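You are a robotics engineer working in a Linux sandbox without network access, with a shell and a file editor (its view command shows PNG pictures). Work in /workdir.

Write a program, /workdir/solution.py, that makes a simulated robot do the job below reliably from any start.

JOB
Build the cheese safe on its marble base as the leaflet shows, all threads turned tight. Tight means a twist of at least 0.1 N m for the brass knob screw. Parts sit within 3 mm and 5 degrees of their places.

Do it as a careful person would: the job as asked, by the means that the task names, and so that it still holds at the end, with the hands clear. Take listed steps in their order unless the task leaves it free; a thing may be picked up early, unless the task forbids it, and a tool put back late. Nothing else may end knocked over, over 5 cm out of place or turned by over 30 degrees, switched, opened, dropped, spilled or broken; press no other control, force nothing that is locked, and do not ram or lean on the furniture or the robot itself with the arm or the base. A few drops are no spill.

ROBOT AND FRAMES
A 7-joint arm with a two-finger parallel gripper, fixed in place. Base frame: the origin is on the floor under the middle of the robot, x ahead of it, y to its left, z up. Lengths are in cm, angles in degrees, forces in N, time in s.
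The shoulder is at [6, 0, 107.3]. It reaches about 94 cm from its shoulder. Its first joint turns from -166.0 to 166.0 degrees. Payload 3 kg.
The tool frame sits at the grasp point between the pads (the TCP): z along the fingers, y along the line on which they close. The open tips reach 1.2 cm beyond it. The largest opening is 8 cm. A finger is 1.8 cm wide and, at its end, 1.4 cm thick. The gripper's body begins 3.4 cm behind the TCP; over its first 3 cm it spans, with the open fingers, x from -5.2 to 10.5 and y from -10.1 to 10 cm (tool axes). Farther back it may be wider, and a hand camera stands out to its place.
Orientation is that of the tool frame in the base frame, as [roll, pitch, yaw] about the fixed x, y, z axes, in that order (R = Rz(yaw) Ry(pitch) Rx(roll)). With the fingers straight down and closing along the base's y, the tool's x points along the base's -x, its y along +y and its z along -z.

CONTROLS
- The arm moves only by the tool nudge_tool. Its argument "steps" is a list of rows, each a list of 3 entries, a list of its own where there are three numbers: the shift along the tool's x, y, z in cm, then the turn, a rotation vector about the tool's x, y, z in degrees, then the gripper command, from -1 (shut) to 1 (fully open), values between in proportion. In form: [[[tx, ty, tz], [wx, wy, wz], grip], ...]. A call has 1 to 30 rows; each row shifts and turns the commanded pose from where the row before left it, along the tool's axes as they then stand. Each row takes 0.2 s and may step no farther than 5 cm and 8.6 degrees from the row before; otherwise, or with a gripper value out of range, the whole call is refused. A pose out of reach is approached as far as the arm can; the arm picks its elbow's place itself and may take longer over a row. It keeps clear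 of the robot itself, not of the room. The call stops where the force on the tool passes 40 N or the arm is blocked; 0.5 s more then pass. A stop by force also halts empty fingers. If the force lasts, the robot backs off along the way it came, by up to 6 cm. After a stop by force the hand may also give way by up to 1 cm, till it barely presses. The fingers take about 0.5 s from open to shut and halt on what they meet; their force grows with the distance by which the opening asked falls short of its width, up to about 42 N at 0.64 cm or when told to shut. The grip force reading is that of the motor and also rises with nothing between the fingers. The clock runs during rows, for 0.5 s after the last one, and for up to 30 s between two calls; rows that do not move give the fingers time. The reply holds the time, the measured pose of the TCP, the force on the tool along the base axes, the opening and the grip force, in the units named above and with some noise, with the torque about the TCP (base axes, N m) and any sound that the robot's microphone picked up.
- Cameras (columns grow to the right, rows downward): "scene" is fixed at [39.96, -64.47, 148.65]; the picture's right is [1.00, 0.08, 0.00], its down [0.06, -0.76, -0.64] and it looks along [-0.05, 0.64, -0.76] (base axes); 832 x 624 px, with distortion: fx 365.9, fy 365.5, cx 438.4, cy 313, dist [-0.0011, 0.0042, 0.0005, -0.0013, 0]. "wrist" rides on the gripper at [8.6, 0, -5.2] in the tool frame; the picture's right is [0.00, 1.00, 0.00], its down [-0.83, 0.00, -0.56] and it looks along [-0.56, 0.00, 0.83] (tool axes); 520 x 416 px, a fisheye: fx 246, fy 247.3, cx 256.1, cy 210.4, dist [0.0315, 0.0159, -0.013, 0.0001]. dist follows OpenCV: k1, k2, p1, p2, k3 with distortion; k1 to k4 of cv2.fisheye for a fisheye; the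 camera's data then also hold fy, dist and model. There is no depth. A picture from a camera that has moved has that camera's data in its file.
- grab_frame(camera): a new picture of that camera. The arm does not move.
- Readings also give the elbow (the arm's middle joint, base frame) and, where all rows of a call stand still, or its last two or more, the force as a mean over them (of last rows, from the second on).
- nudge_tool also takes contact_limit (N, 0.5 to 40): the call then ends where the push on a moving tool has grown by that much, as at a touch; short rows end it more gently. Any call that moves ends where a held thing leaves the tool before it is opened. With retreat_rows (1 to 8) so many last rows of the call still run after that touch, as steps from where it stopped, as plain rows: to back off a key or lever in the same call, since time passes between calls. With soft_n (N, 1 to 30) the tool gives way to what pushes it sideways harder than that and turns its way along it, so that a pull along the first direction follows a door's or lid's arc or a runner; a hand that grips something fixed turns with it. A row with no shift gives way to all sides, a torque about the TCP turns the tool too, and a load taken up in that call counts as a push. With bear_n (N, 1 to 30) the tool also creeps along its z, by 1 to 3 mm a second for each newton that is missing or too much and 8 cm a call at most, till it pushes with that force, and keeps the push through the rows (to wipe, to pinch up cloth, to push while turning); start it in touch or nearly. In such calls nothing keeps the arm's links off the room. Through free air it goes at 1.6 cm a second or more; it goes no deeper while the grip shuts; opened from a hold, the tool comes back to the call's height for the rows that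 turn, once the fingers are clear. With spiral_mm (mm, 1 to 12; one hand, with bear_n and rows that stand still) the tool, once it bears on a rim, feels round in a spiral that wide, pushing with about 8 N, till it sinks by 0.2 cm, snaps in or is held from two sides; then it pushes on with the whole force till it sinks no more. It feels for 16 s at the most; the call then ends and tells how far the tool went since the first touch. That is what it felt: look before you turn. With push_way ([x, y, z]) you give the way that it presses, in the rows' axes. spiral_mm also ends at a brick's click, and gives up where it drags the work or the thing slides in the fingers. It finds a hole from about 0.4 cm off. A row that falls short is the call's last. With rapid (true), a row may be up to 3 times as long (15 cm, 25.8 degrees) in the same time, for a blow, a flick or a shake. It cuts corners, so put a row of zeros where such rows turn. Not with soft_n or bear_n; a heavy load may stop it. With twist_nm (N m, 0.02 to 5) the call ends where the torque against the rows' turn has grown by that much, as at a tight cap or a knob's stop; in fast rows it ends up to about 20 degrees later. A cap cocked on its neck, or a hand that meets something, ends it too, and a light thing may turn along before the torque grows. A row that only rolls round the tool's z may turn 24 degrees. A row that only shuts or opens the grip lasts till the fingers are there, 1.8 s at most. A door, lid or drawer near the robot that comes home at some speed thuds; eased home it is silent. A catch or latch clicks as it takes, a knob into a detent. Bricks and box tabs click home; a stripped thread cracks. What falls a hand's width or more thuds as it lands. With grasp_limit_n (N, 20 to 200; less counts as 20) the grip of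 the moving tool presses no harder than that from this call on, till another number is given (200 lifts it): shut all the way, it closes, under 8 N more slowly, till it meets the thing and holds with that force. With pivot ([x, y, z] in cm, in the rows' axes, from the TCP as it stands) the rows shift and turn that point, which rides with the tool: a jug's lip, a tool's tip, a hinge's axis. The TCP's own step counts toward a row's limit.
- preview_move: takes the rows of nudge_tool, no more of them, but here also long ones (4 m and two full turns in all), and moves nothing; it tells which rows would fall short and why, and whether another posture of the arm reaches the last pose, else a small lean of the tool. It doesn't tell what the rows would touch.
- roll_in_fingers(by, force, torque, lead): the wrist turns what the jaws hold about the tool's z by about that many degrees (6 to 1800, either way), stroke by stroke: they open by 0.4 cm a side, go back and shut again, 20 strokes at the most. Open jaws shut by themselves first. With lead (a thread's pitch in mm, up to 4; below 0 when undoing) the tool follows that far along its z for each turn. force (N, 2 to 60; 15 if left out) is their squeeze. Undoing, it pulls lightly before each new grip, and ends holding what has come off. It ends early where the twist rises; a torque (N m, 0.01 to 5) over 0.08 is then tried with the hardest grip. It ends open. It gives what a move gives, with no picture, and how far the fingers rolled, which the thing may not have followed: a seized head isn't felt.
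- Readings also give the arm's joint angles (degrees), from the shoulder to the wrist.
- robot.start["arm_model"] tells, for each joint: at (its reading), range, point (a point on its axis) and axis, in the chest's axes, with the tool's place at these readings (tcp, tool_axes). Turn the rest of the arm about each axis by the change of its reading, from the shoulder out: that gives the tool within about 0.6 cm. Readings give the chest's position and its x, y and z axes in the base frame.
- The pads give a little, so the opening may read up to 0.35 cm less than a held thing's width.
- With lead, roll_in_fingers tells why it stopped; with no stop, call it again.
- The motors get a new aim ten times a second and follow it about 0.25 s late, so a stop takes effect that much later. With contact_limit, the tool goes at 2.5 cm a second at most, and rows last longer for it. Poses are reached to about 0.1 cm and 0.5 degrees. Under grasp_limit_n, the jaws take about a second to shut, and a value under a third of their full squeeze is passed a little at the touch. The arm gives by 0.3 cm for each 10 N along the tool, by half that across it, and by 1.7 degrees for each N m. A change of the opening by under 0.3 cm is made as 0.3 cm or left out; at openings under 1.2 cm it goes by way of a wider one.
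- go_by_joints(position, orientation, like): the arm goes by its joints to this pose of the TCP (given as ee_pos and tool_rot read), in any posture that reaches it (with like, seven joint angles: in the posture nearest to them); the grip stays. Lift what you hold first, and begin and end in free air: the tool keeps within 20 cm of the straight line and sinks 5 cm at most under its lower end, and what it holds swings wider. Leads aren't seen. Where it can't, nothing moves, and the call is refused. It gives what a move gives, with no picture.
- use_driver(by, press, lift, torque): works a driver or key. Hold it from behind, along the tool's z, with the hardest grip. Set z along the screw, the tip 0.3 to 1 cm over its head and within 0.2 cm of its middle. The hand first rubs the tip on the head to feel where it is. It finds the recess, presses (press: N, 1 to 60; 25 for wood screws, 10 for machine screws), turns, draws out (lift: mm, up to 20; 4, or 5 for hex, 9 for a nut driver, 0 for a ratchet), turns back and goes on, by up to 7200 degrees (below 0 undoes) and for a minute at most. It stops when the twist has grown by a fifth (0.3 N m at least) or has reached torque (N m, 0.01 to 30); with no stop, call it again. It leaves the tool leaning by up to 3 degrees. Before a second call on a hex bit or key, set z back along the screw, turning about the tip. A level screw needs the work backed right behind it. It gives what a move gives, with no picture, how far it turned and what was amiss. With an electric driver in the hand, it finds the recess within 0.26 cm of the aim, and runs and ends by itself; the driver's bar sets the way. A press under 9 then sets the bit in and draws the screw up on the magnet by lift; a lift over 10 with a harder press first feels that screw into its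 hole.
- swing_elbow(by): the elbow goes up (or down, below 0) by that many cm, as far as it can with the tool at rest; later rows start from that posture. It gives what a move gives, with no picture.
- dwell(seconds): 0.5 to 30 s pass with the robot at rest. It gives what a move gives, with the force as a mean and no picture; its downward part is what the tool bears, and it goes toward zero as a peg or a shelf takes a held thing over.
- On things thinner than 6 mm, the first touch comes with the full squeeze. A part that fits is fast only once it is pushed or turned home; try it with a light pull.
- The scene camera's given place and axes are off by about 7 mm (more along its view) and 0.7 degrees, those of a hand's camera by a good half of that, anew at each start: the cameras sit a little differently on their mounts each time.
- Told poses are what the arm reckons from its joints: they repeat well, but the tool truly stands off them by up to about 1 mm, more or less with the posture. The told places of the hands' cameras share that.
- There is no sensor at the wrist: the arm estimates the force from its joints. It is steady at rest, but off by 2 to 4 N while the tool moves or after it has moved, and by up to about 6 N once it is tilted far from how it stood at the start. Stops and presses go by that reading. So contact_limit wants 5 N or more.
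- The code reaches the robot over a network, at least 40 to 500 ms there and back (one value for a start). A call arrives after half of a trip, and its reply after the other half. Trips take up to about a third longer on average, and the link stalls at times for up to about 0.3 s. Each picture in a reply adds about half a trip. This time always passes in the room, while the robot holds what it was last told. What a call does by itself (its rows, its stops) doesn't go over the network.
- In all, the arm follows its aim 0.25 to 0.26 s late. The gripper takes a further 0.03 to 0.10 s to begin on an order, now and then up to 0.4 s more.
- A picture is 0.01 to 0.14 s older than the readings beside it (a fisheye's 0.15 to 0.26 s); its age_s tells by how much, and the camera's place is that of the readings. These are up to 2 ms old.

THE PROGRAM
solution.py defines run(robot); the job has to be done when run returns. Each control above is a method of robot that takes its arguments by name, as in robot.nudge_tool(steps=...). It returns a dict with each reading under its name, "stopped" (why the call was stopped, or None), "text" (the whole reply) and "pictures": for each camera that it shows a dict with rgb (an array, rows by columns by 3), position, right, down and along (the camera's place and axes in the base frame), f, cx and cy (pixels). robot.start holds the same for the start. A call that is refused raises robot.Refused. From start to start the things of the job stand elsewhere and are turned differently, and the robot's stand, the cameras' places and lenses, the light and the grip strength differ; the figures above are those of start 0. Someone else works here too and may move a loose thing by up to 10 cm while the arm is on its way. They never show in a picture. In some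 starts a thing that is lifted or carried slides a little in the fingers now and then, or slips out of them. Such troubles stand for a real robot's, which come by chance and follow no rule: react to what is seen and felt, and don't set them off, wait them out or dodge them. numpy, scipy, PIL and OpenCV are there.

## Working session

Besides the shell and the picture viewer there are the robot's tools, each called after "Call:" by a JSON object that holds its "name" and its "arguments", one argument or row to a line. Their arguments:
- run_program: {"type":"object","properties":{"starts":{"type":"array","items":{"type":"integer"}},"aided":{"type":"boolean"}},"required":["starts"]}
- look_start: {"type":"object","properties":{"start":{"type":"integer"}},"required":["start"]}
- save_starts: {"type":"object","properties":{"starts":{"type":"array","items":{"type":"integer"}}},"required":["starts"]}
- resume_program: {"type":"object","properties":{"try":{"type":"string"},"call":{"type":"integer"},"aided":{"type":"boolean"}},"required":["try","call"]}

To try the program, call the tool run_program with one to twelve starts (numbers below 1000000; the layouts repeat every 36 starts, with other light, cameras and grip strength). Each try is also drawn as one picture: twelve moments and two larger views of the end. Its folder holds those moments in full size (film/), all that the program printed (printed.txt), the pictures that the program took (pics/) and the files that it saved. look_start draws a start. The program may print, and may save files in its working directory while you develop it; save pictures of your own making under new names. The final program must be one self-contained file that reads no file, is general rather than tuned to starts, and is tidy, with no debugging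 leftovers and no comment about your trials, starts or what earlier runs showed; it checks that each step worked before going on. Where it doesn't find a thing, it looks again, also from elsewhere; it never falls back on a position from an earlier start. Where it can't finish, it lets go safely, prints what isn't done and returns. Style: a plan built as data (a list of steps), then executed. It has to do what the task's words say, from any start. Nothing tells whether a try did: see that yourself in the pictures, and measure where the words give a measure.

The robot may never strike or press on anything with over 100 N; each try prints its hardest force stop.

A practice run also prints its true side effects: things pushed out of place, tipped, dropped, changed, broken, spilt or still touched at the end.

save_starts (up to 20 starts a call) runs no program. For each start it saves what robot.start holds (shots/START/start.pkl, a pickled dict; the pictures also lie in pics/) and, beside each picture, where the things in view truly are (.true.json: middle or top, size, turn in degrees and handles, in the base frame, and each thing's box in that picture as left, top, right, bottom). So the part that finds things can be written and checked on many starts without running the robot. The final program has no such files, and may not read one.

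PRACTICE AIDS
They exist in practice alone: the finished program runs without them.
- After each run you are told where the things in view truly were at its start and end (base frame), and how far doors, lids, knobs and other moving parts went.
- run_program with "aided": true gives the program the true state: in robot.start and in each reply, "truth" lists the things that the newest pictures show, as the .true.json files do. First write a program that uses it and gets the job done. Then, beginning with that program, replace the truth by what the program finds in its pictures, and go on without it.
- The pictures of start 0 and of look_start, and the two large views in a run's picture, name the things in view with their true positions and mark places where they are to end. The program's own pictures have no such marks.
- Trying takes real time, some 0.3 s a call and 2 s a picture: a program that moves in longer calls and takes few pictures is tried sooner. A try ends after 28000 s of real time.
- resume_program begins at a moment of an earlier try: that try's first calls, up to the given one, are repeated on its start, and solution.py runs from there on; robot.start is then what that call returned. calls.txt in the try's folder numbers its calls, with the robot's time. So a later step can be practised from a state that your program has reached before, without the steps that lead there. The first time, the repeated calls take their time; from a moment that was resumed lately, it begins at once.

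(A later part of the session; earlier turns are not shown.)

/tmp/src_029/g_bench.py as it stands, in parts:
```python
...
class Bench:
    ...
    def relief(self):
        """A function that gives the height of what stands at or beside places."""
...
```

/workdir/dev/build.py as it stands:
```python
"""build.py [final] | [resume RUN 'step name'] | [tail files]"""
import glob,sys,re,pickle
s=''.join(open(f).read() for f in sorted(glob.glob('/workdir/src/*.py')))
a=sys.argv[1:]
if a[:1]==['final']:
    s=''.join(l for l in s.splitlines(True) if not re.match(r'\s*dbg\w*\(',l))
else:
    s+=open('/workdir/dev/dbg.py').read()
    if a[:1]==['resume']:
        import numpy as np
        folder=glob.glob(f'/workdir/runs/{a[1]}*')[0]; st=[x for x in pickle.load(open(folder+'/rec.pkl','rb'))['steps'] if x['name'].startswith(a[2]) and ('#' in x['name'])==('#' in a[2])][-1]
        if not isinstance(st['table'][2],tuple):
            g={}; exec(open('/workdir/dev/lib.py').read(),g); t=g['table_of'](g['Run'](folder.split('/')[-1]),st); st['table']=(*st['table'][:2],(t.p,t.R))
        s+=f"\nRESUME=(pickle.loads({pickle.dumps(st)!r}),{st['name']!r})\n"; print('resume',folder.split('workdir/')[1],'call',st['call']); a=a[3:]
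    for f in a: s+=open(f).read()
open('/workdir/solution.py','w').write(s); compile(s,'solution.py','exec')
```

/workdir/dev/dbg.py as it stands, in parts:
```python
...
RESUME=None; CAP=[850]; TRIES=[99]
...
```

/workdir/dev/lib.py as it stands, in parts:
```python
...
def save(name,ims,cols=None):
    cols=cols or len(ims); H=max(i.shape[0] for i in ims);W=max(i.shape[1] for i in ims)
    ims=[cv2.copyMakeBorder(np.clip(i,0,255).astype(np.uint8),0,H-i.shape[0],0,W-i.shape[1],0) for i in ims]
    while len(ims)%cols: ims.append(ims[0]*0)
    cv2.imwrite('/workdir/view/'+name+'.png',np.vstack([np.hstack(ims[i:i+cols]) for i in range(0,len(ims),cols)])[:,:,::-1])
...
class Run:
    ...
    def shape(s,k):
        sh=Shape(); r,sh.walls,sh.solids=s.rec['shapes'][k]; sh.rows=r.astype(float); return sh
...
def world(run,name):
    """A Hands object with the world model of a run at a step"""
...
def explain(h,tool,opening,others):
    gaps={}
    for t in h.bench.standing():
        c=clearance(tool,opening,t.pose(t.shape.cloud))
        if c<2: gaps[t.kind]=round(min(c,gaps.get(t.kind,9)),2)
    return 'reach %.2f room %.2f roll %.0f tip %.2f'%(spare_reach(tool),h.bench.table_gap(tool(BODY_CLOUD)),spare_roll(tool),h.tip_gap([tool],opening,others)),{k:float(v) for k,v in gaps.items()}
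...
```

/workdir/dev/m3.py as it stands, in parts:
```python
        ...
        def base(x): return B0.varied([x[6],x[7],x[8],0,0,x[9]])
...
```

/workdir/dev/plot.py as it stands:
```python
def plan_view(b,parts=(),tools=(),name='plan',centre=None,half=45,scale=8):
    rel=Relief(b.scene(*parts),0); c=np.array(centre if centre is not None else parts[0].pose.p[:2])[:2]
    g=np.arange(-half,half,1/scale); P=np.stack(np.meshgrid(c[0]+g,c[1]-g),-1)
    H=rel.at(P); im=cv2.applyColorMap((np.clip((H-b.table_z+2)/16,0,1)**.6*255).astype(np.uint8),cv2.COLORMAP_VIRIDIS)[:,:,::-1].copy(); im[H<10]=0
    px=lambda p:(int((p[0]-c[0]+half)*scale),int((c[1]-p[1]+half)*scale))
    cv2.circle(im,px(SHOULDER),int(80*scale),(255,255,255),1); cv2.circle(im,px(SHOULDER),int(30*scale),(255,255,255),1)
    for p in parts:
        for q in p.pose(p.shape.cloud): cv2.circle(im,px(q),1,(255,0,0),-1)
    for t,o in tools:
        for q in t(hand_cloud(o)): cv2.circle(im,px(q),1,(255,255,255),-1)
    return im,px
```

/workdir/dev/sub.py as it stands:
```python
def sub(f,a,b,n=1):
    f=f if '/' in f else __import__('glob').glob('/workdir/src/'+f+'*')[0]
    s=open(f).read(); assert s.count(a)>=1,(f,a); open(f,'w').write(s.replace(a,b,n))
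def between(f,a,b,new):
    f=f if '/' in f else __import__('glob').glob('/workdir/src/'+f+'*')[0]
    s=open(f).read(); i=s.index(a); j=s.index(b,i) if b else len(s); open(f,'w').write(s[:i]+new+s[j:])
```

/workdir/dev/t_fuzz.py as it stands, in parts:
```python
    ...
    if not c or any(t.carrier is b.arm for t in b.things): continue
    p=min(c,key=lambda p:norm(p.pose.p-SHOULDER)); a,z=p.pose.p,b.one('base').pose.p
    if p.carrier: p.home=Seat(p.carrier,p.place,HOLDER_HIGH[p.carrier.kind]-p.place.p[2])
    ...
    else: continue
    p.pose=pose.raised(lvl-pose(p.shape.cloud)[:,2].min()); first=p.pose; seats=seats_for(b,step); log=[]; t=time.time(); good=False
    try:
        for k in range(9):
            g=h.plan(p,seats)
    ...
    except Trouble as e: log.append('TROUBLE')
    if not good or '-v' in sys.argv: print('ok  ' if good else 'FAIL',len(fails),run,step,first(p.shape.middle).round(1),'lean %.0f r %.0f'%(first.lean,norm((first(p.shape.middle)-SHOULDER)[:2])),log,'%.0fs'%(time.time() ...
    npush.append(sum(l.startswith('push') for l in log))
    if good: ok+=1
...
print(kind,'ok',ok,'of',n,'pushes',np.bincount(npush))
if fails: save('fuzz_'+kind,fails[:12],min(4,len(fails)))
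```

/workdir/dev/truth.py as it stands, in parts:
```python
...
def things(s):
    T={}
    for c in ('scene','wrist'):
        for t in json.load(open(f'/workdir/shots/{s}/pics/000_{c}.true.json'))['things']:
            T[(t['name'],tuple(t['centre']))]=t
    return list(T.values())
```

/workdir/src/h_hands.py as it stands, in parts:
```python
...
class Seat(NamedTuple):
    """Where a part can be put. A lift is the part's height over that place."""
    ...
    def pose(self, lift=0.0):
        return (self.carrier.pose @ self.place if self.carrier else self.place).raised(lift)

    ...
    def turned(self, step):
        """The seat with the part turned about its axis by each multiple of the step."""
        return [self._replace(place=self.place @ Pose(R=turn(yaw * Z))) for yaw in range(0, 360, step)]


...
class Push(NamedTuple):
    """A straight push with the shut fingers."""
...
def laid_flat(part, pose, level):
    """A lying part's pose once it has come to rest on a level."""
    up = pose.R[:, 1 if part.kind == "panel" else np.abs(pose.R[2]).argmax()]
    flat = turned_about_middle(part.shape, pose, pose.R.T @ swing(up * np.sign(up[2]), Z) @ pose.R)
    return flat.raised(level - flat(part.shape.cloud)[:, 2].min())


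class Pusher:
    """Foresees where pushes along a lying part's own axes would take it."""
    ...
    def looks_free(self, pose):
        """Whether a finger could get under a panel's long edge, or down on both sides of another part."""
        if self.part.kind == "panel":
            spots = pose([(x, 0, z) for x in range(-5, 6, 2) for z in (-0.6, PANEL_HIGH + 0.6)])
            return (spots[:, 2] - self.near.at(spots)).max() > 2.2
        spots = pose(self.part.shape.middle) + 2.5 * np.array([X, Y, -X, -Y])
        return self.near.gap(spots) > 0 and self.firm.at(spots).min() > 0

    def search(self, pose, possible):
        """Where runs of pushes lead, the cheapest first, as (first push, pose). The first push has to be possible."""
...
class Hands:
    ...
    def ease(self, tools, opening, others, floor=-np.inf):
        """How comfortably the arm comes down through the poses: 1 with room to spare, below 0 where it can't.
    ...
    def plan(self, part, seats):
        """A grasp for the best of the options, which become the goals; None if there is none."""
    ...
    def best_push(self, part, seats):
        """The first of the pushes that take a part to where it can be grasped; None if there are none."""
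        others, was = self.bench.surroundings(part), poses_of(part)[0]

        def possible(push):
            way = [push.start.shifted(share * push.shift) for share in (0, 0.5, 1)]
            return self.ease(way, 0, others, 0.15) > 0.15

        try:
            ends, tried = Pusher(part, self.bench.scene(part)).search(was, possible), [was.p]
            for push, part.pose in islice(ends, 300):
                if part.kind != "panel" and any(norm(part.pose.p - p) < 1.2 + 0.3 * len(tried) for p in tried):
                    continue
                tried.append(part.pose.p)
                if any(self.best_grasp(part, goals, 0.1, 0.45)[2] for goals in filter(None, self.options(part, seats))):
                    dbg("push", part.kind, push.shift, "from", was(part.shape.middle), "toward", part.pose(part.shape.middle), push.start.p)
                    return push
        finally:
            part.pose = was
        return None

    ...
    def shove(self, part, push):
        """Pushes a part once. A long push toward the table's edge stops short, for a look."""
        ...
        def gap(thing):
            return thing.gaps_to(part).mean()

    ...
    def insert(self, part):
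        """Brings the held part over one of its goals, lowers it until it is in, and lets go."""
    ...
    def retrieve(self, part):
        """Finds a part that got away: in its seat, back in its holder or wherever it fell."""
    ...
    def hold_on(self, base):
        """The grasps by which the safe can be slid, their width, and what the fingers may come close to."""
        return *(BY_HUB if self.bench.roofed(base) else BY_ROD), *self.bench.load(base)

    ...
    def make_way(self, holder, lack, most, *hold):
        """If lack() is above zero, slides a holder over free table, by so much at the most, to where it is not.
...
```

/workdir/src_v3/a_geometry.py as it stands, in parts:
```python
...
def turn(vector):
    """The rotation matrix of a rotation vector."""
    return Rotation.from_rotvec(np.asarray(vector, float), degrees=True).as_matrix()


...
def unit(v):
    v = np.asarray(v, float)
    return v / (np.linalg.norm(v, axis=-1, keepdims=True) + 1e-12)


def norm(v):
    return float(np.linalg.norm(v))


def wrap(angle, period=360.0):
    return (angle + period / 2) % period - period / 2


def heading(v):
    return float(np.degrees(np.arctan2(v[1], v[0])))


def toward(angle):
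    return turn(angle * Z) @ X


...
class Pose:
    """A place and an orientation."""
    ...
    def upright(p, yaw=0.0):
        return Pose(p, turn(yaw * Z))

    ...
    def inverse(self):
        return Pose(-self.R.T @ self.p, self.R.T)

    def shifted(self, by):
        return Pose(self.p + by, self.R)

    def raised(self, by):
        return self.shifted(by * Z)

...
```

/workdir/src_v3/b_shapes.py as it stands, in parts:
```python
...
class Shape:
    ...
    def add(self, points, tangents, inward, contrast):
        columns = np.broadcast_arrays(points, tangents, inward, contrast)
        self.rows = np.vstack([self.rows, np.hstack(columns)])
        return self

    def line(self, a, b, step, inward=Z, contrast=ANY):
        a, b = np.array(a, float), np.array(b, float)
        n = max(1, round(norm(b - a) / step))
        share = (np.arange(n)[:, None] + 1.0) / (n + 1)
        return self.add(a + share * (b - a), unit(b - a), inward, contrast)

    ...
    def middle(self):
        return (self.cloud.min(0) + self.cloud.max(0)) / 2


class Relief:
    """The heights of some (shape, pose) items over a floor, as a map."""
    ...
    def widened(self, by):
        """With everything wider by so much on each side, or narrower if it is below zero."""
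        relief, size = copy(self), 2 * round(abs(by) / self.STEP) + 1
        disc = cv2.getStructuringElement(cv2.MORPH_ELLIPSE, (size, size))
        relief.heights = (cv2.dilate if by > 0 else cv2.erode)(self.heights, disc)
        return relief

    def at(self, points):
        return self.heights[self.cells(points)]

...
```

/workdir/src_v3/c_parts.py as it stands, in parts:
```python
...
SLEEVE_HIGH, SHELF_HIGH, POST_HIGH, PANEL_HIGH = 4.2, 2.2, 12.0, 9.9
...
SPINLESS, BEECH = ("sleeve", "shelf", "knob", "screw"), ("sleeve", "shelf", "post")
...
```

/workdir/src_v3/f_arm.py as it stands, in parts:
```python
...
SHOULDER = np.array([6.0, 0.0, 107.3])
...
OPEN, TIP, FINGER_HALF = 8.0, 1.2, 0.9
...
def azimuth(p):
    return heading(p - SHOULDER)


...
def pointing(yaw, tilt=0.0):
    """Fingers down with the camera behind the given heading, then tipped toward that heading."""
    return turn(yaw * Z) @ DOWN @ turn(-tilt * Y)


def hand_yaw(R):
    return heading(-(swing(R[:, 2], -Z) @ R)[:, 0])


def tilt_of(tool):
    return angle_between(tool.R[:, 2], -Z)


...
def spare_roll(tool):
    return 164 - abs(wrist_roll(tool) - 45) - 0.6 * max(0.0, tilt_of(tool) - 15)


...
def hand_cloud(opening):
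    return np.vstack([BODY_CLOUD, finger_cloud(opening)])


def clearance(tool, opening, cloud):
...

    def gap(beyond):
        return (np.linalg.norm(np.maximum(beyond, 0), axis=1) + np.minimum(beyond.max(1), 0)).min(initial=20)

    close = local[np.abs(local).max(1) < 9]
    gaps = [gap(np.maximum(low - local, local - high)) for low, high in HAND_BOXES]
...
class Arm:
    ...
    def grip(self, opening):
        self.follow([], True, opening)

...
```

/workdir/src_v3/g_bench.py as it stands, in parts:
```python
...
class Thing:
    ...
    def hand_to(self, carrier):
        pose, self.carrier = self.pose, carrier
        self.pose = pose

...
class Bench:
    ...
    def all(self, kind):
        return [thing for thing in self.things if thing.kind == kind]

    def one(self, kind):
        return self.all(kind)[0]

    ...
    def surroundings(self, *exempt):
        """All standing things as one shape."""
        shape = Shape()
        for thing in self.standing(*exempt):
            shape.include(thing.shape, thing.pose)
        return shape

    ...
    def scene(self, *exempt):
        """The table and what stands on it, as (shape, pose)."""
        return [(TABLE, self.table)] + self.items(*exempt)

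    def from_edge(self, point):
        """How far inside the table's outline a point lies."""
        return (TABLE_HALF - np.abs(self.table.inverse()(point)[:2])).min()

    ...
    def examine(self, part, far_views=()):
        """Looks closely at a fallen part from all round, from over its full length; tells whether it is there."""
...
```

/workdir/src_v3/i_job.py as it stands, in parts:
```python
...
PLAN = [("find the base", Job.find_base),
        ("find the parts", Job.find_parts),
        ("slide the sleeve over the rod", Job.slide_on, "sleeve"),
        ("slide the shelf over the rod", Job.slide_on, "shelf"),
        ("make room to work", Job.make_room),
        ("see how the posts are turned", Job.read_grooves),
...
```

```bash
cd /workdir; python3 - <<'E'
import sys; sys.path.insert(0,'dev')
from sub import *
between('h','class Pusher:','    def looks_free','''class Pusher:
    """Foresees where pushes along a lying part's own axes would take it. Pushed off its middle, a panel turns."""

    RUN_UP, LENGTHS, MOST_TURN = 0.8, np.arange(0, 36, 0.5), 31

    def __init__(self, part, scene):
        self.part, self.relief, cloud = part, Relief(scene, 0), part.shape.cloud
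        self.near, self.firm = self.relief.widened(1.25), self.relief.widened(-1.5)
        self.core = np.unique(np.clip(cloud, cloud.min(0) + 0.29, cloud.max(0) - 0.29).round(1), axis=0)
        self.halves, self.hand = np.ptp(cloud, axis=0) / 2, hand_cloud(0)[hand_cloud(0)[:, 2] > -6] - TIP * Z

    def pushes(self, pose, turning):
        """The straight pushes from a pose, or the turning ones."""
        halves, round_ = self.halves, self.part.kind in SPINLESS + ("driver",)
        if round_ and abs(pose.R[2, 2]) > 0.96:
            ways = [(toward(yaw), halves[0]) for yaw in range(0, 360, 30)]
        else:
            ways = [(sign * pose.R[:, index], halves[index]) for index in ((2,) if round_ else range(3))
                    for sign in (1, -1) if abs(pose.R[2, index]) < 0.42 and np.ptp(self.core[:, index]) > 0.1]
        for (axis, half), side in product(ways, (-1, 1) if turning else (0,)):
            yield from self.along(pose, axis, half, side * (halves[0] + halves[2] - half - 2))

    def turns(self, half, aside):
        """How far a part on its four corners turns over the lengths, pushed so far behind and left of its middle."""
        first, lever = np.arctan2(aside, half), np.hypot(aside, half)
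        growth = np.exp(self.LENGTHS * lever / (self.halves @ self.halves + lever ** 2))
        turns = np.degrees(first - 2 * np.arctan(np.tan(first / 2) * growth))
        return turns[np.abs(turns) < self.MOST_TURN]

    def along(self, pose, axis, half, aside):
        ahead, turns = unit(axis * (1, 1, 0)), self.turns(half, aside)
        left, lengths = np.cross(Z, ahead), self.LENGTHS[:len(turns)]
        rear, shifts = pose(self.part.shape.middle) - half * axis + aside * left, lengths[:, None] * ahead
        rear[2] = max(rear[2], self.relief.at(rear + 0.3 * ahead) + 0.3)
        spins = turn(turns[:, None] * Z)
        middles = spins @ (pose(self.part.shape.middle) - rear) + rear + shifts
        bodies = ((pose(self.core) - rear) @ spins.transpose(0, 2, 1)
                  + (rear + shifts + lengths[:, None] * max(axis[2], 0) * Z)[:, None])
        gaps, levels = self.relief.gap(bodies), self.relief.at(bodies).max(1)
        firm = (self.firm.at(middles) > levels - 0.1) & (levels > 0)
        open_way = np.logical_and.accumulate(gaps > min(0, gaps[0]) - 0.05)
        open_way[2:] &= np.logical_and.accumulate(levels > levels[0] - 0.5)[:-2]    # it drops away from the fingers
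        propped = (abs(axis[2]) < 0.09) & ~firm[0] & (lengths < 7) & (levels > levels[0] - 0.1)
        costs = 8 + lengths + 0.5 * np.cumsum(self.near.gap(bodies) < 0)
        wanted = open_way & (firm | propped) & (lengths > 0) & (not aside or lengths % 2 == 0)
        for lean, yaw in product((0, 13, 26, 36), (0, 180, 90, 270)):
            if not wanted.any():
                return
            R = turn(-lean * toward(azimuth(rear) + 90)) @ pointing(heading(ahead) + yaw)
            deep, wide = (1.4, FINGER_HALF) if yaw % 180 else (FINGER_HALF, 1.4)
            nose = R @ turn(yaw * Z) @ -X * deep
            tip = (rear - nose - self.RUN_UP * ahead + np.sign(aside) * wide * left) * (1, 1, 0)
            if spare_roll(Pose(tip, R)) < 25:
                continue
            count = np.flatnonzero(wanted)[-1] + 1
            tips = tip + np.vstack([[0 * ahead], shifts[1:count] + self.RUN_UP * ahead])
            heights = np.maximum.accumulate(0.2 - self.relief.gap(self.hand @ R.T + tips[:, None]))
            radii = np.linalg.norm((tips - SHOULDER)[:, :2], axis=1)
            in_reach = (radii > 30) & (radii < min(79 + 0.3 * lean, 88))
            can = np.logical_and.accumulate(in_reach & (heights + nose[2] < rear[2] + 0.05))
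            for i in np.flatnonzero(wanted[:count] & can):
                moved = Pose(rear + shifts[i], spins[i]) @ pose.shifted(-rear)
                start = Pose(tip + max(heights[i], rear[2] - 1) * Z - TIP * R[:, 2], R)
                yield Push(costs[i] + 2 * (yaw % 180 > 0) + 0.1 * lean, start, tips[i] - tip,
                           laid_flat(self.part, moved, levels[i]) if firm[i] else moved)
                wanted[i] = False

''')
between('h','    def search(self, pose, possible):','class Hands:','''    def search(self, pose, possible):
        """Where runs of possible pushes lead, the cheapest first, as (first push, pose)."""
        order, seen, expanded = counter(), set(), set()
        queue = [(0.0, next(order), None, None, pose, False)]
        while queue and len(expanded) < 900:
            cost, _, first, push, end, turning = heappop(queue)
            fine, coarse = ((*np.round((end.p - pose.p) / step), round(wrap(end.yaw - pose.yaw, 180) / 12), turning)
                            for step in (0.5, 2.5))
            tempting = push and fine not in seen and self.looks_free(end)
            if (tempting or coarse not in expanded) and (not push or possible(push)):
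                seen.add(fine)
                if tempting:
                    yield first, end
                if coarse not in expanded:
                    expanded.add(coarse)
                    for push in self.pushes(end, turning):
                        heappush(queue, (cost + push.cost, next(order), first or push, push, push.end, False))
                    if self.part.kind == "panel" and abs(end.R[2, 1]) > 0.99 and not turning:
                        heappush(queue, (cost + 20, next(order), first, None, end, True))


''')
E
cat > /tmp/a.py <<'E'
exec(open('/workdir/dev/drops.py').read())
exec(open('/workdir/dev/plot.py').read())
import time
R,b,h=world('066_start59','slide in panel 4#17')
p=[t for t in b.all('panel') if t.fallen][0]; base=b.one('base')
seats=Seat(base,Pose.upright(7*toward(360)+2.2*Z,270),10.6,3).turned(180)
for k in range(8):
    t=time.time(); g=h.plan(p,seats)
    if g: print('grasp'); break
    push=h.best_push(p,seats); print(time.time()-t)
    if not push: break
    print(push.start.p,tilt_of(push.start),push.shift,push.end(p.shape.middle),push.end.yaw); p.pose=push.end
E
python3 /tmp/a.py
```

```text
0.3798713684082031
```

```bash
cd /workdir; cat > /tmp/a.py <<'E'
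exec(open('/workdir/dev/drops.py').read())
R,b,h=world('066_start59','slide in panel 4#17')
p=[t for t in b.all('panel') if t.fallen][0]; base=b.one('base')
P=Pusher(p,b.scene(p)); o=b.surroundings(p)
print(P.relief.gap(p.pose(P.core)), [ (round(float(x),1)) for x in b.one('leaflet').pose.inverse()(p.pose([(x,0,z) for x in(-6.45,6.45) for z in (0,9.9)]))[:,1]])
for turning in (False,True):
    for push in P.pushes(p.pose,turning):
        print(turning,push.start.p,round(tilt_of(push.start)),push.shift,round(push.end.yaw),explain(h,push.start,0,o))
E
python3 /tmp/a.py | head -30
```

```text
0.25822103110083106 [-1.1, -11.0, -0.5, -10.4]
False [49.58  62.622 75.402] 0 [1.003 0.828 0.   ] -50 ('reach 3.48 room 4.80 roll 103 tip 0.20', {})
True [56.542 57.8   75.402] 0 [-1.782  2.159  0.   ] -54 ('reach 3.00 room 4.80 roll 128 tip 0.20', {'post': 1.57, 'leaflet': 1.56})
True [56.542 57.8   75.402] 0 [-3.056  3.702  0.   ] -57 ('reach 3.00 room 4.80 roll 128 tip 0.20', {'post': 1.57, 'leaflet': 1.56})
```

```bash
cd /workdir; cat > /tmp/a.py <<'E'
exec(open('/workdir/dev/drops.py').read())
R,b,h=world('066_start59','slide in panel 4#17')
p=[t for t in b.all('panel') if t.fallen][0]; base=b.one('base')
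P=Pusher(p,b.scene(p)); o=b.surroundings(p); pose=p.pose
for sign in (1,-1):
  axis=sign*pose.R[:,0]; ahead=unit(axis*(1,1,0)); left=np.cross(Z,ahead)
  for aside in (0,-2.95,2.95):
    rear=pose(p.shape.middle)-6.45*axis+aside*left
    for lean,yaw in product((0,13,26,36),(0,180,90,270)):
        R = turn(-lean * toward(azimuth(rear) + 90)) @ pointing(heading(ahead) + yaw)
        deep, wide = (1.4, FINGER_HALF) if yaw % 180 else (FINGER_HALF, 1.4)
        nose = R @ turn(yaw * Z) @ -X * deep
        tip = (rear - nose - .8 * ahead + np.sign(aside) * wide * left) * (1, 1, 0)
        hh=0.2-P.relief.gap(P.hand@R.T+tip); r=norm((tip-SHOULDER)[:2])
        if r<min(79+.3*lean,88)+1 and hh<76: print(sign,aside,lean,yaw,'r %.1f h %.2f nose %.2f rear %.2f roll %.0f'%(r,hh,nose[2],rear[2],spare_roll(Pose(tip,R))))
E
python3 /tmp/a.py | head -40
```

```text
1 0 26 0 r 85.1 h 74.91 nose -0.13 rear 74.26 roll 3
1 0 26 180 r 85.1 h 74.91 nose -0.13 rear 74.26 roll 132
1 0 26 90 r 85.2 h 74.77 nose -0.20 rear 74.26 roll 92
1 0 26 270 r 85.2 h 74.77 nose -0.20 rear 74.26 roll 42
1 0 36 90 r 85.2 h 75.48 nose -0.26 rear 74.26 roll 86
1 0 36 270 r 85.2 h 74.97 nose -0.26 rear 74.26 roll 36
1 -2.95 13 0 r 81.0 h 74.57 nose -0.07 rear 74.26 roll 8
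1 -2.95 13 180 r 81.0 h 74.57 nose -0.07 rear 74.26 roll 140
1 -2.95 13 90 r 81.7 h 74.50 nose -0.10 rear 74.26 roll 98
1 -2.95 13 270 r 81.7 h 74.50 nose -0.10 rear 74.26 roll 50
1 -2.95 26 0 r 81.0 h 74.91 nose -0.13 rear 74.26 roll 2
1 -2.95 26 180 r 81.0 h 74.91 nose -0.13 rear 74.26 roll 133
1 -2.95 26 90 r 81.6 h 74.78 nose -0.20 rear 74.26 roll 91
1 -2.95 26 270 r 81.6 h 74.78 nose -0.20 rear 74.26 roll 43
1 -2.95 36 90 r 81.6 h 75.46 nose -0.27 rear 74.26 roll 85
1 -2.95 36 270 r 81.6 h 74.97 nose -0.27 rear 74.26 roll 37
1 2.95 36 90 r 88.8 h 75.49 nose -0.25 rear 74.26 roll 87
1 2.95 36 270 r 88.8 h 74.96 nose -0.25 rear 74.26 roll 36
-1 0 13 0 r 81.1 h 74.72 nose 0.04 rear 74.30 roll 128
-1 0 13 180 r 81.1 h 74.72 nose 0.04 rear 74.30 roll 20
-1 0 13 90 r 81.0 h 74.81 nose 0.05 rear 74.30 roll 37
-1 0 13 270 r 81.0 h 74.81 nose 0.05 rear 74.30 roll 111
-1 0 26 90 r 81.0 h 75.32 nose 0.11 rear 74.30 roll 31
-1 0 26 270 r 81.0 h 75.32 nose 0.11 rear 74.30 roll 104
-1 0 36 90 r 81.0 h 75.77 nose 0.14 rear 74.30 roll 25
-1 0 36 270 r 81.0 h 75.77 nose 0.14 rear 74.30 roll 98
-1 -2.95 26 90 r 84.8 h 74.99 nose 0.10 rear 74.30 roll 30
-1 -2.95 26 270 r 84.8 h 74.69 nose 0.10 rear 74.30 roll 104
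-1 -2.95 36 90 r 84.9 h 75.56 nose 0.14 rear 74.30 roll 24
-1 -2.95 36 270 r 84.9 h 75.58 nose 0.14 rear 74.30 roll 98
-1 2.95 0 0 r 76.8 h 74.20 nose 0.00 rear 74.30 roll 128
-1 2.95 0 180 r 76.8 h 74.20 nose 0.00 rear 74.30 roll 20
-1 2.95 0 90 r 77.2 h 74.40 nose 0.00 rear 74.30 roll 38
-1 2.95 0 270 r 77.2 h 74.40 nose 0.00 rear 74.30 roll 110
-1 2.95 13 0 r 76.8 h 74.72 nose 0.04 rear 74.30 roll 128
-1 2.95 13 180 r 76.8 h 74.72 nose 0.04 rear 74.30 roll 20
-1 2.95 13 90 r 77.2 h 74.82 nose 0.06 rear 74.30 roll 38
-1 2.95 13 270 r 77.2 h 74.82 nose 0.06 rear 74.30 roll 110
-1 2.95 26 90 r 77.2 h 75.33 nose 0.11 rear 74.30 roll 31
-1 2.95 26 270 r 77.2 h 75.42 nose 0.11 rear 74.30 roll 104
```

```bash
cd /workdir; python3 - <<'E'
import sys; sys.path.insert(0,'dev')
from sub import *
between('h','            deep, wide = (1.4','            if spare_roll(Pose(tip, R)) < 25:','''            deep, wide = (1.4, FINGER_HALF) if yaw % 180 else (FINGER_HALF, 1.4)
            nose, edge = (R @ turn(yaw * Z) @ np.diag([-deep, wide, 0])).T[:2]
            # The fingertips touch with the lower end of their leading edge, or with the one nearer the middle.
            touch = -edge * (0.6 * np.sign(edge[2]) if abs(edge[2]) > 0.1 else np.sign(aside * edge @ left))
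            tip = (rear - nose - touch - self.RUN_UP * ahead) * (1, 1, 0)
''')
sub('h','(heights + nose[2] < rear[2] + 0.05))','(heights + nose[2] - abs(edge[2]) < rear[2] + 0.05))')
E
cat > /tmp/a.py <<'E'
exec(open('/workdir/dev/drops.py').read())
exec(open('/workdir/dev/plot.py').read())
import time
R,b,h=world('066_start59','slide in panel 4#17')
p=[t for t in b.all('panel') if t.fallen][0]; base=b.one('base')
seats=Seat(base,Pose.upright(7*toward(360)+2.2*Z,270),10.6,3).turned(180)
for k in range(8):
    t=time.time(); g=h.plan(p,seats)
    if g: print('grasp'); break
    push=h.best_push(p,seats); print(time.time()-t)
    if not push: break
    print(push.start.p,tilt_of(push.start),push.shift,push.end(p.shape.middle),push.end.yaw); p.pose=push.end
E
python3 /tmp/a.py
```

```text
0.41026997566223145
```

```bash
cd /workdir; cat > /tmp/a.py <<'E'
exec(open('/workdir/dev/drops.py').read())
R,b,h=world('066_start59','slide in panel 4#17')
p=[t for t in b.all('panel') if t.fallen][0]; base=b.one('base')
P=Pusher(p,b.scene(p)); o=b.surroundings(p)
for turning in (False,True):
    for push in P.pushes(p.pose,turning):
        if norm(push.shift)%2>.6 and norm(push.shift)%2<1: print(turning,push.start.p,round(tilt_of(push.start)),round(hand_yaw(push.start.R)),push.shift,round(push.end.yaw),[round(h.ease([push.start.shifted(s*push.shift)],0,o),2) for s in (0,.5,1)],explain(h,push.start,0,o))
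E
python3 /tmp/a.py | head -30
```

```text
False [49.833 73.135 75.988] 26 130 [ 1.782 -2.159  0.   ] -50 [np.float64(-1.28), np.float64(-1.24), np.float64(-1.19)] ('reach 1.64 room 0.39 roll 132 tip 0.20', {'base': -1.25, 'panel': -0.74, 'post': -1.92})
False [49.833 73.135 75.988] 26 130 [ 3.056 -3.702  0.   ] -50 [np.float64(-1.28), np.float64(-1.2), np.float64(-0.83)] ('reach 1.64 room 0.39 roll 132 tip 0.20', {'base': -1.25, 'panel': -0.74, 'post': -1.92})
True [47.564 71.253 75.99 ] 26 130 [ 1.782 -2.159  0.   ] -47 [np.float64(-1.3), np.float64(-1.25), np.float64(-1.17)] ('reach 4.33 room 0.39 roll 133 tip 0.20', {'base': -1.81, 'panel': -1.2, 'post': -1.95})
True [56.542 57.8   75.402] 0 130 [-1.782  2.159  0.   ] -54 [np.float64(0.8), np.float64(0.8), np.float64(0.8)] ('reach 3.00 room 4.80 roll 128 tip 0.20', {'post': 1.57, 'leaflet': 1.56})
True [56.542 57.8   75.402] 0 130 [-3.056  3.702  0.   ] -57 [np.float64(0.8), np.float64(0.8), np.float64(0.8)] ('reach 3.00 room 4.80 roll 128 tip 0.20', {'post': 1.57, 'leaflet': 1.56})
```

```bash
cd /workdir; python3 - <<'E'
import sys; sys.path.insert(0,'dev')
from sub import *
between('h','class Pusher:','    def looks_free','''class Pusher:
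    """Foresees where pushes along a lying part's own axes would take it. Pushed off its middle, a panel turns.

    The function has_room tells whether the shut hand can go through some poses.
    """

    RUN_UP, LENGTHS, MOST_TURN = 0.8, np.arange(0, 36, 0.5), 31
    LEANS = (0, 0), (13, 0), (26, 0), (26, 40), (26, -40), (36, 0)      # for reach: by how much, and how far aside

    def __init__(self, part, scene, has_room):
        self.part, self.has_room, self.relief, cloud = part, has_room, Relief(scene, 0), part.shape.cloud
        self.near, self.firm = self.relief.widened(1.25), self.relief.widened(-1.5)
        self.core = np.unique(np.clip(cloud, cloud.min(0) + 0.29, cloud.max(0) - 0.29).round(1), axis=0)
        self.halves, self.hand = np.ptp(cloud, axis=0) / 2, hand_cloud(0)[hand_cloud(0)[:, 2] > -6] - TIP * Z

    def pushes(self, pose, turning):
        """The straight pushes from a pose, or the turning ones."""
        halves, round_ = self.halves, self.part.kind in SPINLESS + ("driver",)
        if round_ and abs(pose.R[2, 2]) > 0.96:
            ways = [(toward(yaw), halves[0]) for yaw in range(0, 360, 30)]
        else:
            ways = [(sign * pose.R[:, index], halves[index]) for index in ((2,) if round_ else range(3))
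                    for sign in (1, -1) if abs(pose.R[2, index]) < 0.42 and np.ptp(self.core[:, index]) > 0.1]
        for (axis, half), side in product(ways, (-1, 1) if turning else (0,)):
            yield from self.along(pose, axis, half, side * (halves[0] + halves[2] - half - 2))

    def turns(self, half, aside):
        """How far a part on its four corners turns over the lengths, pushed so far behind and left of its middle."""
        first, lever = np.arctan2(aside, half), np.hypot(aside, half)
        growth = np.exp(self.LENGTHS * lever / (self.halves @ self.halves + lever ** 2))
        turns = np.degrees(first - 2 * np.arctan(np.tan(first / 2) * growth))
        return turns[np.abs(turns) < self.MOST_TURN]

    def pokers(self, rear, ahead, aside):
        """The ways to set the fingertips behind a point: a cost, their pose and the most that they may be raised."""
        for (lean, side), yaw in product(self.LEANS, (0, 180, 90, 270)):
            R = turn(-lean * toward(azimuth(rear) + side + 90)) @ pointing(heading(ahead) + yaw)
            deep, wide = (1.4, FINGER_HALF) if yaw % 180 else (FINGER_HALF, 1.4)
            nose, edge = (R @ turn(yaw * Z) @ np.diag([-deep, wide, 0])).T[:2]
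            # They touch with the lower end of their leading edge, or with the end nearer the part's middle.
            end = 0.6 * np.sign(edge[2]) if abs(edge[2]) > 0.1 else np.sign(aside * np.cross(ahead, edge)[2])
            tip = Pose((rear - nose + end * edge - self.RUN_UP * ahead) * (1, 1, 0), R)
            ceiling = rear[2] + 0.05 - nose[2] + abs(edge[2])
            if 0.2 - self.relief.gap(tip(self.hand)) < ceiling and spare_roll(tip) > 25:
                yield 2 * (yaw % 180 > 0) + 0.1 * lean, tip, ceiling

    def along(self, pose, axis, half, aside):
        middle, ahead, turns = pose(self.part.shape.middle), unit(axis * (1, 1, 0)), self.turns(half, aside)
        rear, lengths = middle - half * axis + aside * np.cross(Z, ahead), self.LENGTHS[:len(turns)]
        rear[2] = max(rear[2], self.relief.at(rear + 0.3 * ahead) + 0.3)
        spins, shifts = turn(turns[:, None] * Z), lengths[:, None] * ahead
        bodies = ((pose(self.core) - rear) @ spins.transpose(0, 2, 1)
                  + (rear + shifts + lengths[:, None] * max(axis[2], 0) * Z)[:, None])
        gaps, levels = self.relief.gap(bodies), self.relief.at(bodies).max(1)
        firm = (self.firm.at(spins @ (middle - rear) + rear + shifts) > levels - 0.1) & (levels > 0)
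        open_way = np.logical_and.accumulate(gaps > min(0, gaps[0]) - 0.05)
        open_way[2:] &= np.logical_and.accumulate(levels > levels[0] - 0.5)[:-2]    # it drops away from the fingers
        propped = (abs(axis[2]) < 0.09) & ~firm[0] & (lengths < 7) & (levels > levels[0] - 0.1)
        costs = 8 + lengths + 0.5 * np.cumsum(self.near.gap(bodies) < 0)
        wanted = open_way & (firm | propped) & (lengths > 0) & (not aside or lengths % 2 == 0)
        for cost, tip, ceiling in self.pokers(rear, ahead, aside) if wanted.any() else ():
            travels = (shifts + (lengths > 0)[:, None] * self.RUN_UP * ahead)[:np.flatnonzero(wanted)[-1] + 1]
            heights = np.maximum.accumulate(0.2 - self.relief.gap(tip(self.hand) + travels[:, None]))
            radii = np.linalg.norm((tip.p + travels - SHOULDER)[:, :2], axis=1)
            can = (heights < ceiling) & (radii > 30) & (radii < min(79 + 0.3 * tilt_of(tip), 88))
            picked = np.flatnonzero(wanted[:len(can)] & np.logical_and.accumulate(can))
            starts = [tip.raised(max(heights[i], rear[2] - 1)) @ Pose(-TIP * Z) for i in picked]
            for i, start in zip(picked, starts) if starts and self.has_room(starts[:1]) else ():
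                moved = Pose(rear + shifts[i], spins[i]) @ pose.shifted(-rear)
                yield Push(costs[i] + cost, start, travels[i],
                           laid_flat(self.part, moved, levels[i]) if firm[i] else moved)
                wanted[i] = False
            if not wanted.any():
                return

''')
sub('h','''    def search(self, pose, possible):
        """Where runs of possible pushes lead''','''    def possible(self, push):
        return not push or self.has_room([push.start.shifted(share * push.shift) for share in (0.5, 1)])

    def search(self, pose):
        """Where runs of possible pushes lead''')
sub('h','(not push or possible(push))','self.possible(push)')
between('h','''
        def possible(push):''','''            for push, part.pose in islice''','''        pusher = Pusher(part, self.bench.scene(part), lambda way: self.ease(way, 0, others, 0.15) > 0.15)
        try:
            ends, tried = pusher.search(was), [was.p]
''')
E
cat > /tmp/b.py <<'E'
exec(open('/workdir/dev/drops.py').read())
exec(open('/workdir/dev/plot.py').read())
import time
R,b,h=world('066_start59','slide in panel 4#17')
p=[t for t in b.all('panel') if t.fallen][0]; base=b.one('base')
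seats=Seat(base,Pose.upright(7*toward(360)+2.2*Z,270),10.6,3).turned(180)
for k in range(8):
    t=time.time(); g=h.plan(p,seats)
    if g: print('grasp'); break
    push=h.best_push(p,seats); print(time.time()-t)
    if not push: break
    print(push.start.p,tilt_of(push.start),push.shift,push.end(p.shape.middle),push.end.yaw); p.pose=push.end
E
python3 /tmp/b.py;  sed -i 's/Pusher(p,b.scene(p)); o=b.surroundings(p)/Pusher(p,b.scene(p),lambda way:h.ease(way,0,o,.15)>.15); o=b.surroundings(p)/' /tmp/a.py; python3 /tmp/a.py | cut -c1-150
```

```text
0.7090888023376465
True [47.992 71.157 75.933] 26 130 [ 1.782 -2.159  0.   ] -47 [np.float64(0.34), np.float64(0.01), np.float64(-0.17)] ('reach 2.69 room 1.75 roll 132 
True [56.542 57.8   75.402] 0 130 [-1.782  2.159 -0.   ] -54 [np.float64(0.8), np.float64(0.8), np.float64(0.8)] ('reach 3.00 room 4.80 roll 128 tip 0
True [56.542 57.8   75.402] 0 130 [-3.056  3.702 -0.   ] -57 [np.float64(0.8), np.float64(0.8), np.float64(0.8)] ('reach 3.00 room 4.80 roll 128 tip 0
```

```bash
cd /workdir; python3 - <<'E'
s=open('dev/t_fuzz.py').read()
s=s.replace("    p=min(c,key","""    log=[]; base=b.one('base'); r0=norm((base.pose.p-SHOULDER)[:2])
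    if '-n' in sys.argv: h.make_way(base,lambda:(norm((base.pose.p-SHOULDER)[:2])-62)/4,14,*h.hold_on(base))
    p=min(c,key""")
s=s.replace("log=[]; t=time.time()","t=time.time()").replace("'fuzz_'+kind","'fuzz_'+kind+str(seed)")
open('dev/t_fuzz.py','w').write(s)
E
(timeout 570 python3 dev/t_fuzz.py panel 40 1 -n > /tmp/f1.txt 2>&1 &) ; timeout 570 python3 dev/t_fuzz.py panel 40 2 > /tmp/f2.txt 2>&1; sleep 5; cat /tmp/f1.txt /tmp/f2.txt | cut -c1-190
```

```text
FAIL 0 058_start25 slide in panel 1 [33.9 54.1 75.5] lean 90 r 61 ['base12', 'TROUBLE'] 1s
FAIL 1 066_start61 slide in panel 3 [57.2 26.5 76.9] lean 90 r 58 ['base7', 'TROUBLE'] 135s
FAIL 2 057_start27 slide in panel 2 [53.3 32.  76.9] lean 90 r 57 ['base11', 'TROUBLE'] 2s
FAIL 3 061_start65 slide in panel 4 [59.7 67.3 74.3] lean 90 r 86 ['base5', 'base1', 'TROUBLE'] 1s
FAIL 4 057_start27 slide in panel 4 [55.2 47.7 74.3] lean 90 r 69 ['base7', 'TROUBLE'] 113s
FAIL 5 061_start36 slide in panel 3 [79.2 -4.1 74.3] lean 90 r 73 ['base8', 'TROUBLE'] 50s
FAIL 6 051_start20 slide in panel 4 [51.  62.9 74.4] lean 90 r 77 ['base8', 'base5', 'TROUBLE'] 131s
FAIL 0 052_start13 slide in panel 4 [69.9 60.3 74.2] lean 90 r 88 ['base7', 'TROUBLE'] 1s
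FAIL 1 057_start24 slide in panel 4 [74.7 57.5 74.4] lean 90 r 90 ['base4', 'TROUBLE'] 1s
FAIL 2 061_start47 slide in panel 4 [62.  68.8 74.3] lean 90 r 89 ['base9', 'TROUBLE'] 1s
FAIL 3 057_start27 slide in panel 2 [51.9 49.5 74.3] lean 90 r 67 ['base4', 'TROUBLE'] 137s
FAIL 4 065_start53 slide in panel 4 [57.8 59.8 74.3] lean 90 r 79 ['base3', 'push8', 'push3', 'push3', 'push3', 'push3', 'push3', 'push5', 'push5'] 166s
```

```bash
cd /workdir; python3 - <<'E'
s=open('dev/t_fuzz.py').read()
s=s.replace("    npush.append(","""    if not good: pickle.dump((run,step,[(t.place.p,t.place.R) for t in b.things],b.things.index(p)),open(f'/tmp/case_{kind}_{seed}_{len(fails)}.pkl','wb'))
    npush.append(""")
s=s.replace("t=time.time(); good=False\n","t=time.time(); good=False\n    if '-o' in sys.argv and str(ok+len(fails)) not in sys.argv[sys.argv.index('-o')+1].split(','): ok+=1; continue\n")
s=s.replace("else 'FAIL',len(fails),","else 'FAIL',len(fails),'#%d'%(ok+len(fails)),")
open('dev/t_fuzz.py','w').write(s)
E
cat > /tmp/c.py <<'E'
exec(open('/workdir/dev/drops.py').read())
exec(open('/workdir/dev/plot.py').read())
import time,cProfile,pstats
R,b,h=world('057_start27','slide in panel 4')
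base=b.one('base')
p=[t for t in b.all('panel') if t.carrier is not base][0]; p.home=Seat(p.carrier,p.place,1.8); p.hand_to(None); p.fallen=True
Rm=turn(20*Z)@turn(90*X); p.pose=Pose(np.array([55.2,47.7,74.3])-Rm@p.shape.middle,Rm)
seats=Seat(base,Pose.upright(7*toward(360)+2.2*Z,270),10.6,3).turned(180)
o=b.surroundings(p); P=Pusher(p,b.scene(p),lambda way:h.ease(way,0,o,.15)>.15)
im,px=plan_view(b,[p],half=45,scale=8,centre=(45,40))
_p=P.pushes
def pushes(pose,turning):
    m=pose(p.shape.middle); cv2.line(im,px(m),px(m+pose.R[:,0]),(255,255,0),1); return _p(pose,turning)
P.pushes=pushes
pr=cProfile.Profile(); pr.enable(); t=time.time(); n=0
for first,end in P.search(p.pose):
    n+=1; cv2.circle(im,px(end(p.shape.middle)),2,(255,0,255),-1)
    if time.time()-t>40: break
pr.disable(); print(n,time.time()-t); pstats.Stats(pr).sort_stats('cumtime').print_stats(14)
save('t',[im])
E
python3 /tmp/c.py | cut -c1-140 | head -30
```

```text
0 88.98077988624573
         29545503 function calls in 88.950 seconds

   Ordered by: cumulative time
   List reduced from 143 to 14 due to restriction <14>

   ncalls  tottime  percall  cumtime  percall filename:lineno(function)
        1    0.269    0.269   88.950   88.950 /workdir/src/h_hands.py:237(search)
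    28104    0.136    0.000   77.391    0.003 /workdir/src/h_hands.py:166(pushes)
    32268    3.398    0.000   77.223    0.002 /workdir/src/h_hands.py:197(along)
     6550    0.033    0.000   52.788    0.008 /tmp/c.py:9(<lambda>)
     6550    0.096    0.000   52.755    0.008 /workdir/src/h_hands.py:308(ease)
    57220    0.283    0.000   52.642    0.001 /workdir/src/h_hands.py:315(measures)
    14628   11.754    0.001   42.726    0.003 /workdir/src/f_arm.py:113(clearance)
  1268770   24.558    0.000   24.558    0.000 {method 'reduce' of 'numpy.ufunc' objects}
   131652    1.539    0.000   17.816    0.000 /workdir/src/f_arm.py:120(gap)
   271173    0.208    0.000   15.244    0.000 {method 'max' of 'numpy.ndarray' objects}
    14434    2.129    0.000   14.657    0.001 /workdir/src/h_hands.py:184(pokers)
```

View /workdir/view/t.png

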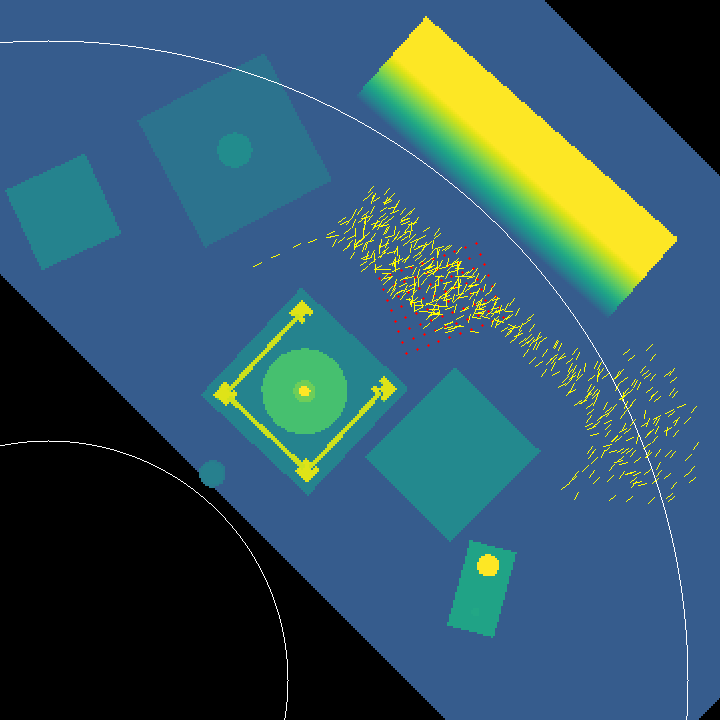

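```bash
cd /workdir; python3 - <<'E'
import sys; sys.path.insert(0,'dev')
from sub import *
between('h','    def search(self, pose):','class Hands:','''    def ways_to_edge(self, level):
        """A map of how far a panel at a level has to go round everything to get over the table's near edge."""
        ways, cells = copy(self.relief), np.indices(self.relief.heights.shape).T.swapaxes(0, 1)
        in_reach = np.linalg.norm(ways.CORNER + ways.STEP * cells - SHOULDER[:2], axis=-1) < 80
        free = in_reach & (ways.widened(PANEL_HIGH / 2).heights < level + 0.1)
        reached, ways.heights = free & (ways.heights == 0), np.zeros(free.shape)
        for _ in range(90):
            ways.heights += ~reached
            reached = cv2.dilate(reached.astype(np.uint8), np.ones((7, 7))) & free > 0
        return ways

    def search(self, pose):
        """Where runs of possible pushes lead, the likeliest first, as (first push, pose)."""
        panel, middle, order, seen, expanded = self.part.kind == "panel", self.part.shape.middle, counter(), set(), set()
        level = self.relief.heights[self.relief.heights > 0].min()
        ways, queue = self.ways_to_edge(level), []

        def add(cost, first, push, end, turning=False):
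            guess = 2 * ways.at(end(middle)) * panel if end(middle)[2] < level + 0.6 else 30
            heappush(queue, (cost + guess, next(order), cost, first, push, end, turning))

        add(0, None, None, pose)
        while queue and len(expanded) < 500:
            _, _, cost, first, push, end, turning = heappop(queue)
            fine, coarse = ((*np.round(end(middle) / step), round(wrap(end.yaw - pose.yaw, 180) / 12), turning)
                            for step in (0.5, 2.5))
            tempting = push and fine not in seen and self.looks_free(end)
            if (tempting or coarse not in expanded) and self.possible(push):
                seen.add(fine)
                if tempting:
                    yield first, end
                if coarse not in expanded:
                    expanded.add(coarse)
                    for push in self.pushes(end, turning):
                        add(cost + push.cost, first or push, push, push.end)
                    if panel and abs(end.R[2, 1]) > 0.99 and not turning:
                        add(cost + 15, first, None, end, True)


''')
sub('f','''    def gap(beyond):
        return (np.linalg.norm(np.maximum(beyond, 0), axis=1) + np.minimum(beyond.max(1), 0)).min(initial=20)
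''','''    def gap(beyond):
        beyond = np.ascontiguousarray(beyond.T)
        return (np.linalg.norm(np.maximum(beyond, 0), axis=0) + np.minimum(beyond.max(0), 0)).min(initial=20)
''')
E
python3 /tmp/c.py | cut -c1-140 | head -12
```

```text
0 58.683884382247925
         26615948 function calls in 58.636 seconds

   Ordered by: cumulative time
   List reduced from 161 to 14 due to restriction <14>

   ncalls  tottime  percall  cumtime  percall filename:lineno(function)
        1    0.148    0.148   58.636   58.636 /workdir/src/h_hands.py:248(search)
    21849    0.072    0.000   45.248    0.002 /workdir/src/h_hands.py:166(pushes)
    23961    2.330    0.000   45.159    0.002 /workdir/src/h_hands.py:197(along)
     8254    0.030    0.000   34.317    0.004 /tmp/c.py:9(<lambda>)
     8254    0.096    0.000   34.287    0.004 /workdir/src/h_hands.py:326(ease)
```

View /workdir/view/t.png

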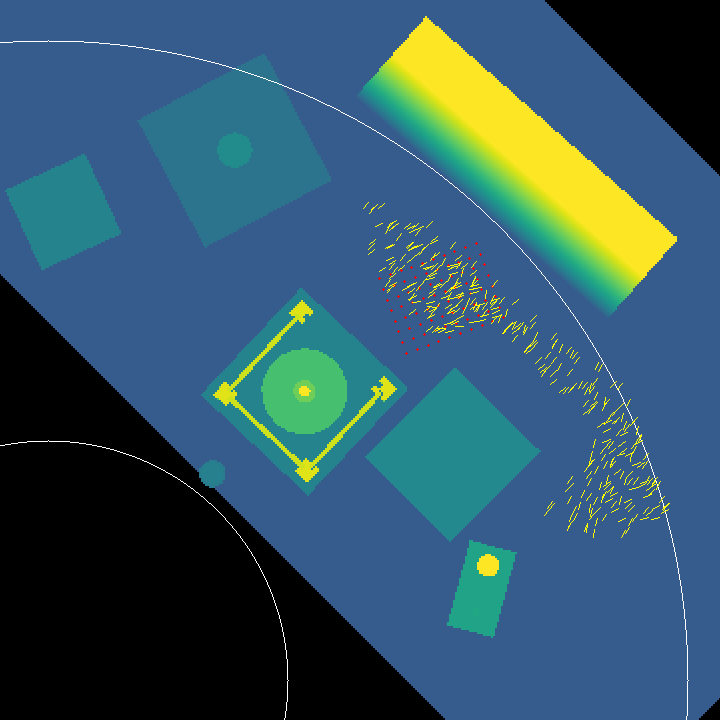

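```bash
cd /workdir; (timeout 1500 python3 dev/t_fuzz.py panel 40 2 > /tmp/f2.txt 2>&1 &); ls runs | grep "^049\|^057\|^061" | tr '\n' ' '; grep -l "46.9, 22.0" runs/*/trace.txt; grep -h "^push\|^SNAP\|^TRUTH panel" $(grep -l "46.9, 22.0" runs/*/trace.txt | head -1) | cut -c1-150; cat > dev/e9.py <<'E'


def _turning(job):
    b,h=job.bench,job.hands; p=[t for t in b.all('panel') if t.lost or t.fallen][0]
    h.retrieve(p)
    for k,(want,n) in enumerate(((False,6),(True,8),(True,8),(True,10))):
        o=b.surroundings(p); P=Pusher(p,b.scene(p),lambda way:h.ease(way,0,o,.15)>.15)
        c=[q for q in P.pushes(p.pose,want) if P.possible(q) and b.from_edge(q.end(p.shape.middle))>7]
        if not c: continue
        q=min(c,key=lambda q:abs(norm(q.shift)-n)+.02*q.cost+.03*abs(tilt_of(q.start)-(26 if k==3 else 0))-.05*b.from_edge(q.end(p.shape.middle))); was=p.pose
        h.shove(p,q); job.arm.grip(OPEN); b.examine(p)
        print('PUSH',want,'lean %.0f'%tilt_of(q.start),q.shift,'from',was(p.shape.middle),'%.0f'%was.yaw,'foreseen',q.end(p.shape.middle),'%.0f'%q.end.yaw,'got',p.pose(p.shape.middle),'%.0f'%p.pose.yaw)
PLAN[:]=[(RESUME[1].split('#')[0],_turning),('end',lambda j:None)]
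E
```

```text
049_start2 057_start23 057_start24 057_start26 057_start27 057_start30 057_start31 061_start36 061_start37 061_start39 061_start40 061_start43 061_start47 061_start55 061_start65 runs/063_start46/trace.txt
SNAP set post 4#10 call 173
SNAP slide in panel 2#14 call 278
TRUTH panel [([56.2, 30.1, 75.9], 57.0, 109), ([65.2, 53.8, 79.7], -34.0, 4)]
TRUTH panel [([56.2, 30.1, 75.9], 57.0, 109), ([65.2, 53.8, 79.7], -34.0, 4)]
push panel [-4.28 -6.52  0.  ] from [56.19 30.13 75.82] toward [49.87 20.52 74.33] [60.68 37.19 77.31]
TRUTH panel [([51.8, 24.9, 74.3], 50.0, 90), ([65.2, 53.8, 79.7], -34.0, 4)]
TRUTH panel [([51.8, 24.9, 74.3], 50.0, 90), ([65.2, 53.8, 79.7], -34.0, 4)]
TRUTH panel [([51.8, 24.9, 74.3], 50.0, 90), ([65.2, 53.8, 79.7], -34.0, 4)]
push panel [-2.16  1.79  0.  ] from [51.82 24.97 74.29] toward [46.77 22.01 74.33] [56.94 20.73 75.43]
TRUTH panel [([50.3, 26.2, 74.3], 50.0, 90), ([65.2, 53.8, 79.7], -34.0, 4)]
push panel [-4.   -4.87  0.  ] from [50.3  26.24 74.27] toward [46.81 21.99 74.33] [55.47 32.54 75.43]
TRUTH panel [([46.9, 22.0, 74.3], 51.0, 90), ([65.2, 53.8, 79.7], -34.0, 4)]
```

```bash
cd /workdir; python3 dev/build.py resume 063_start46 'slide in panel 2#14' dev/e9.py
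```

```text
resume runs/063_start46 call 278
```

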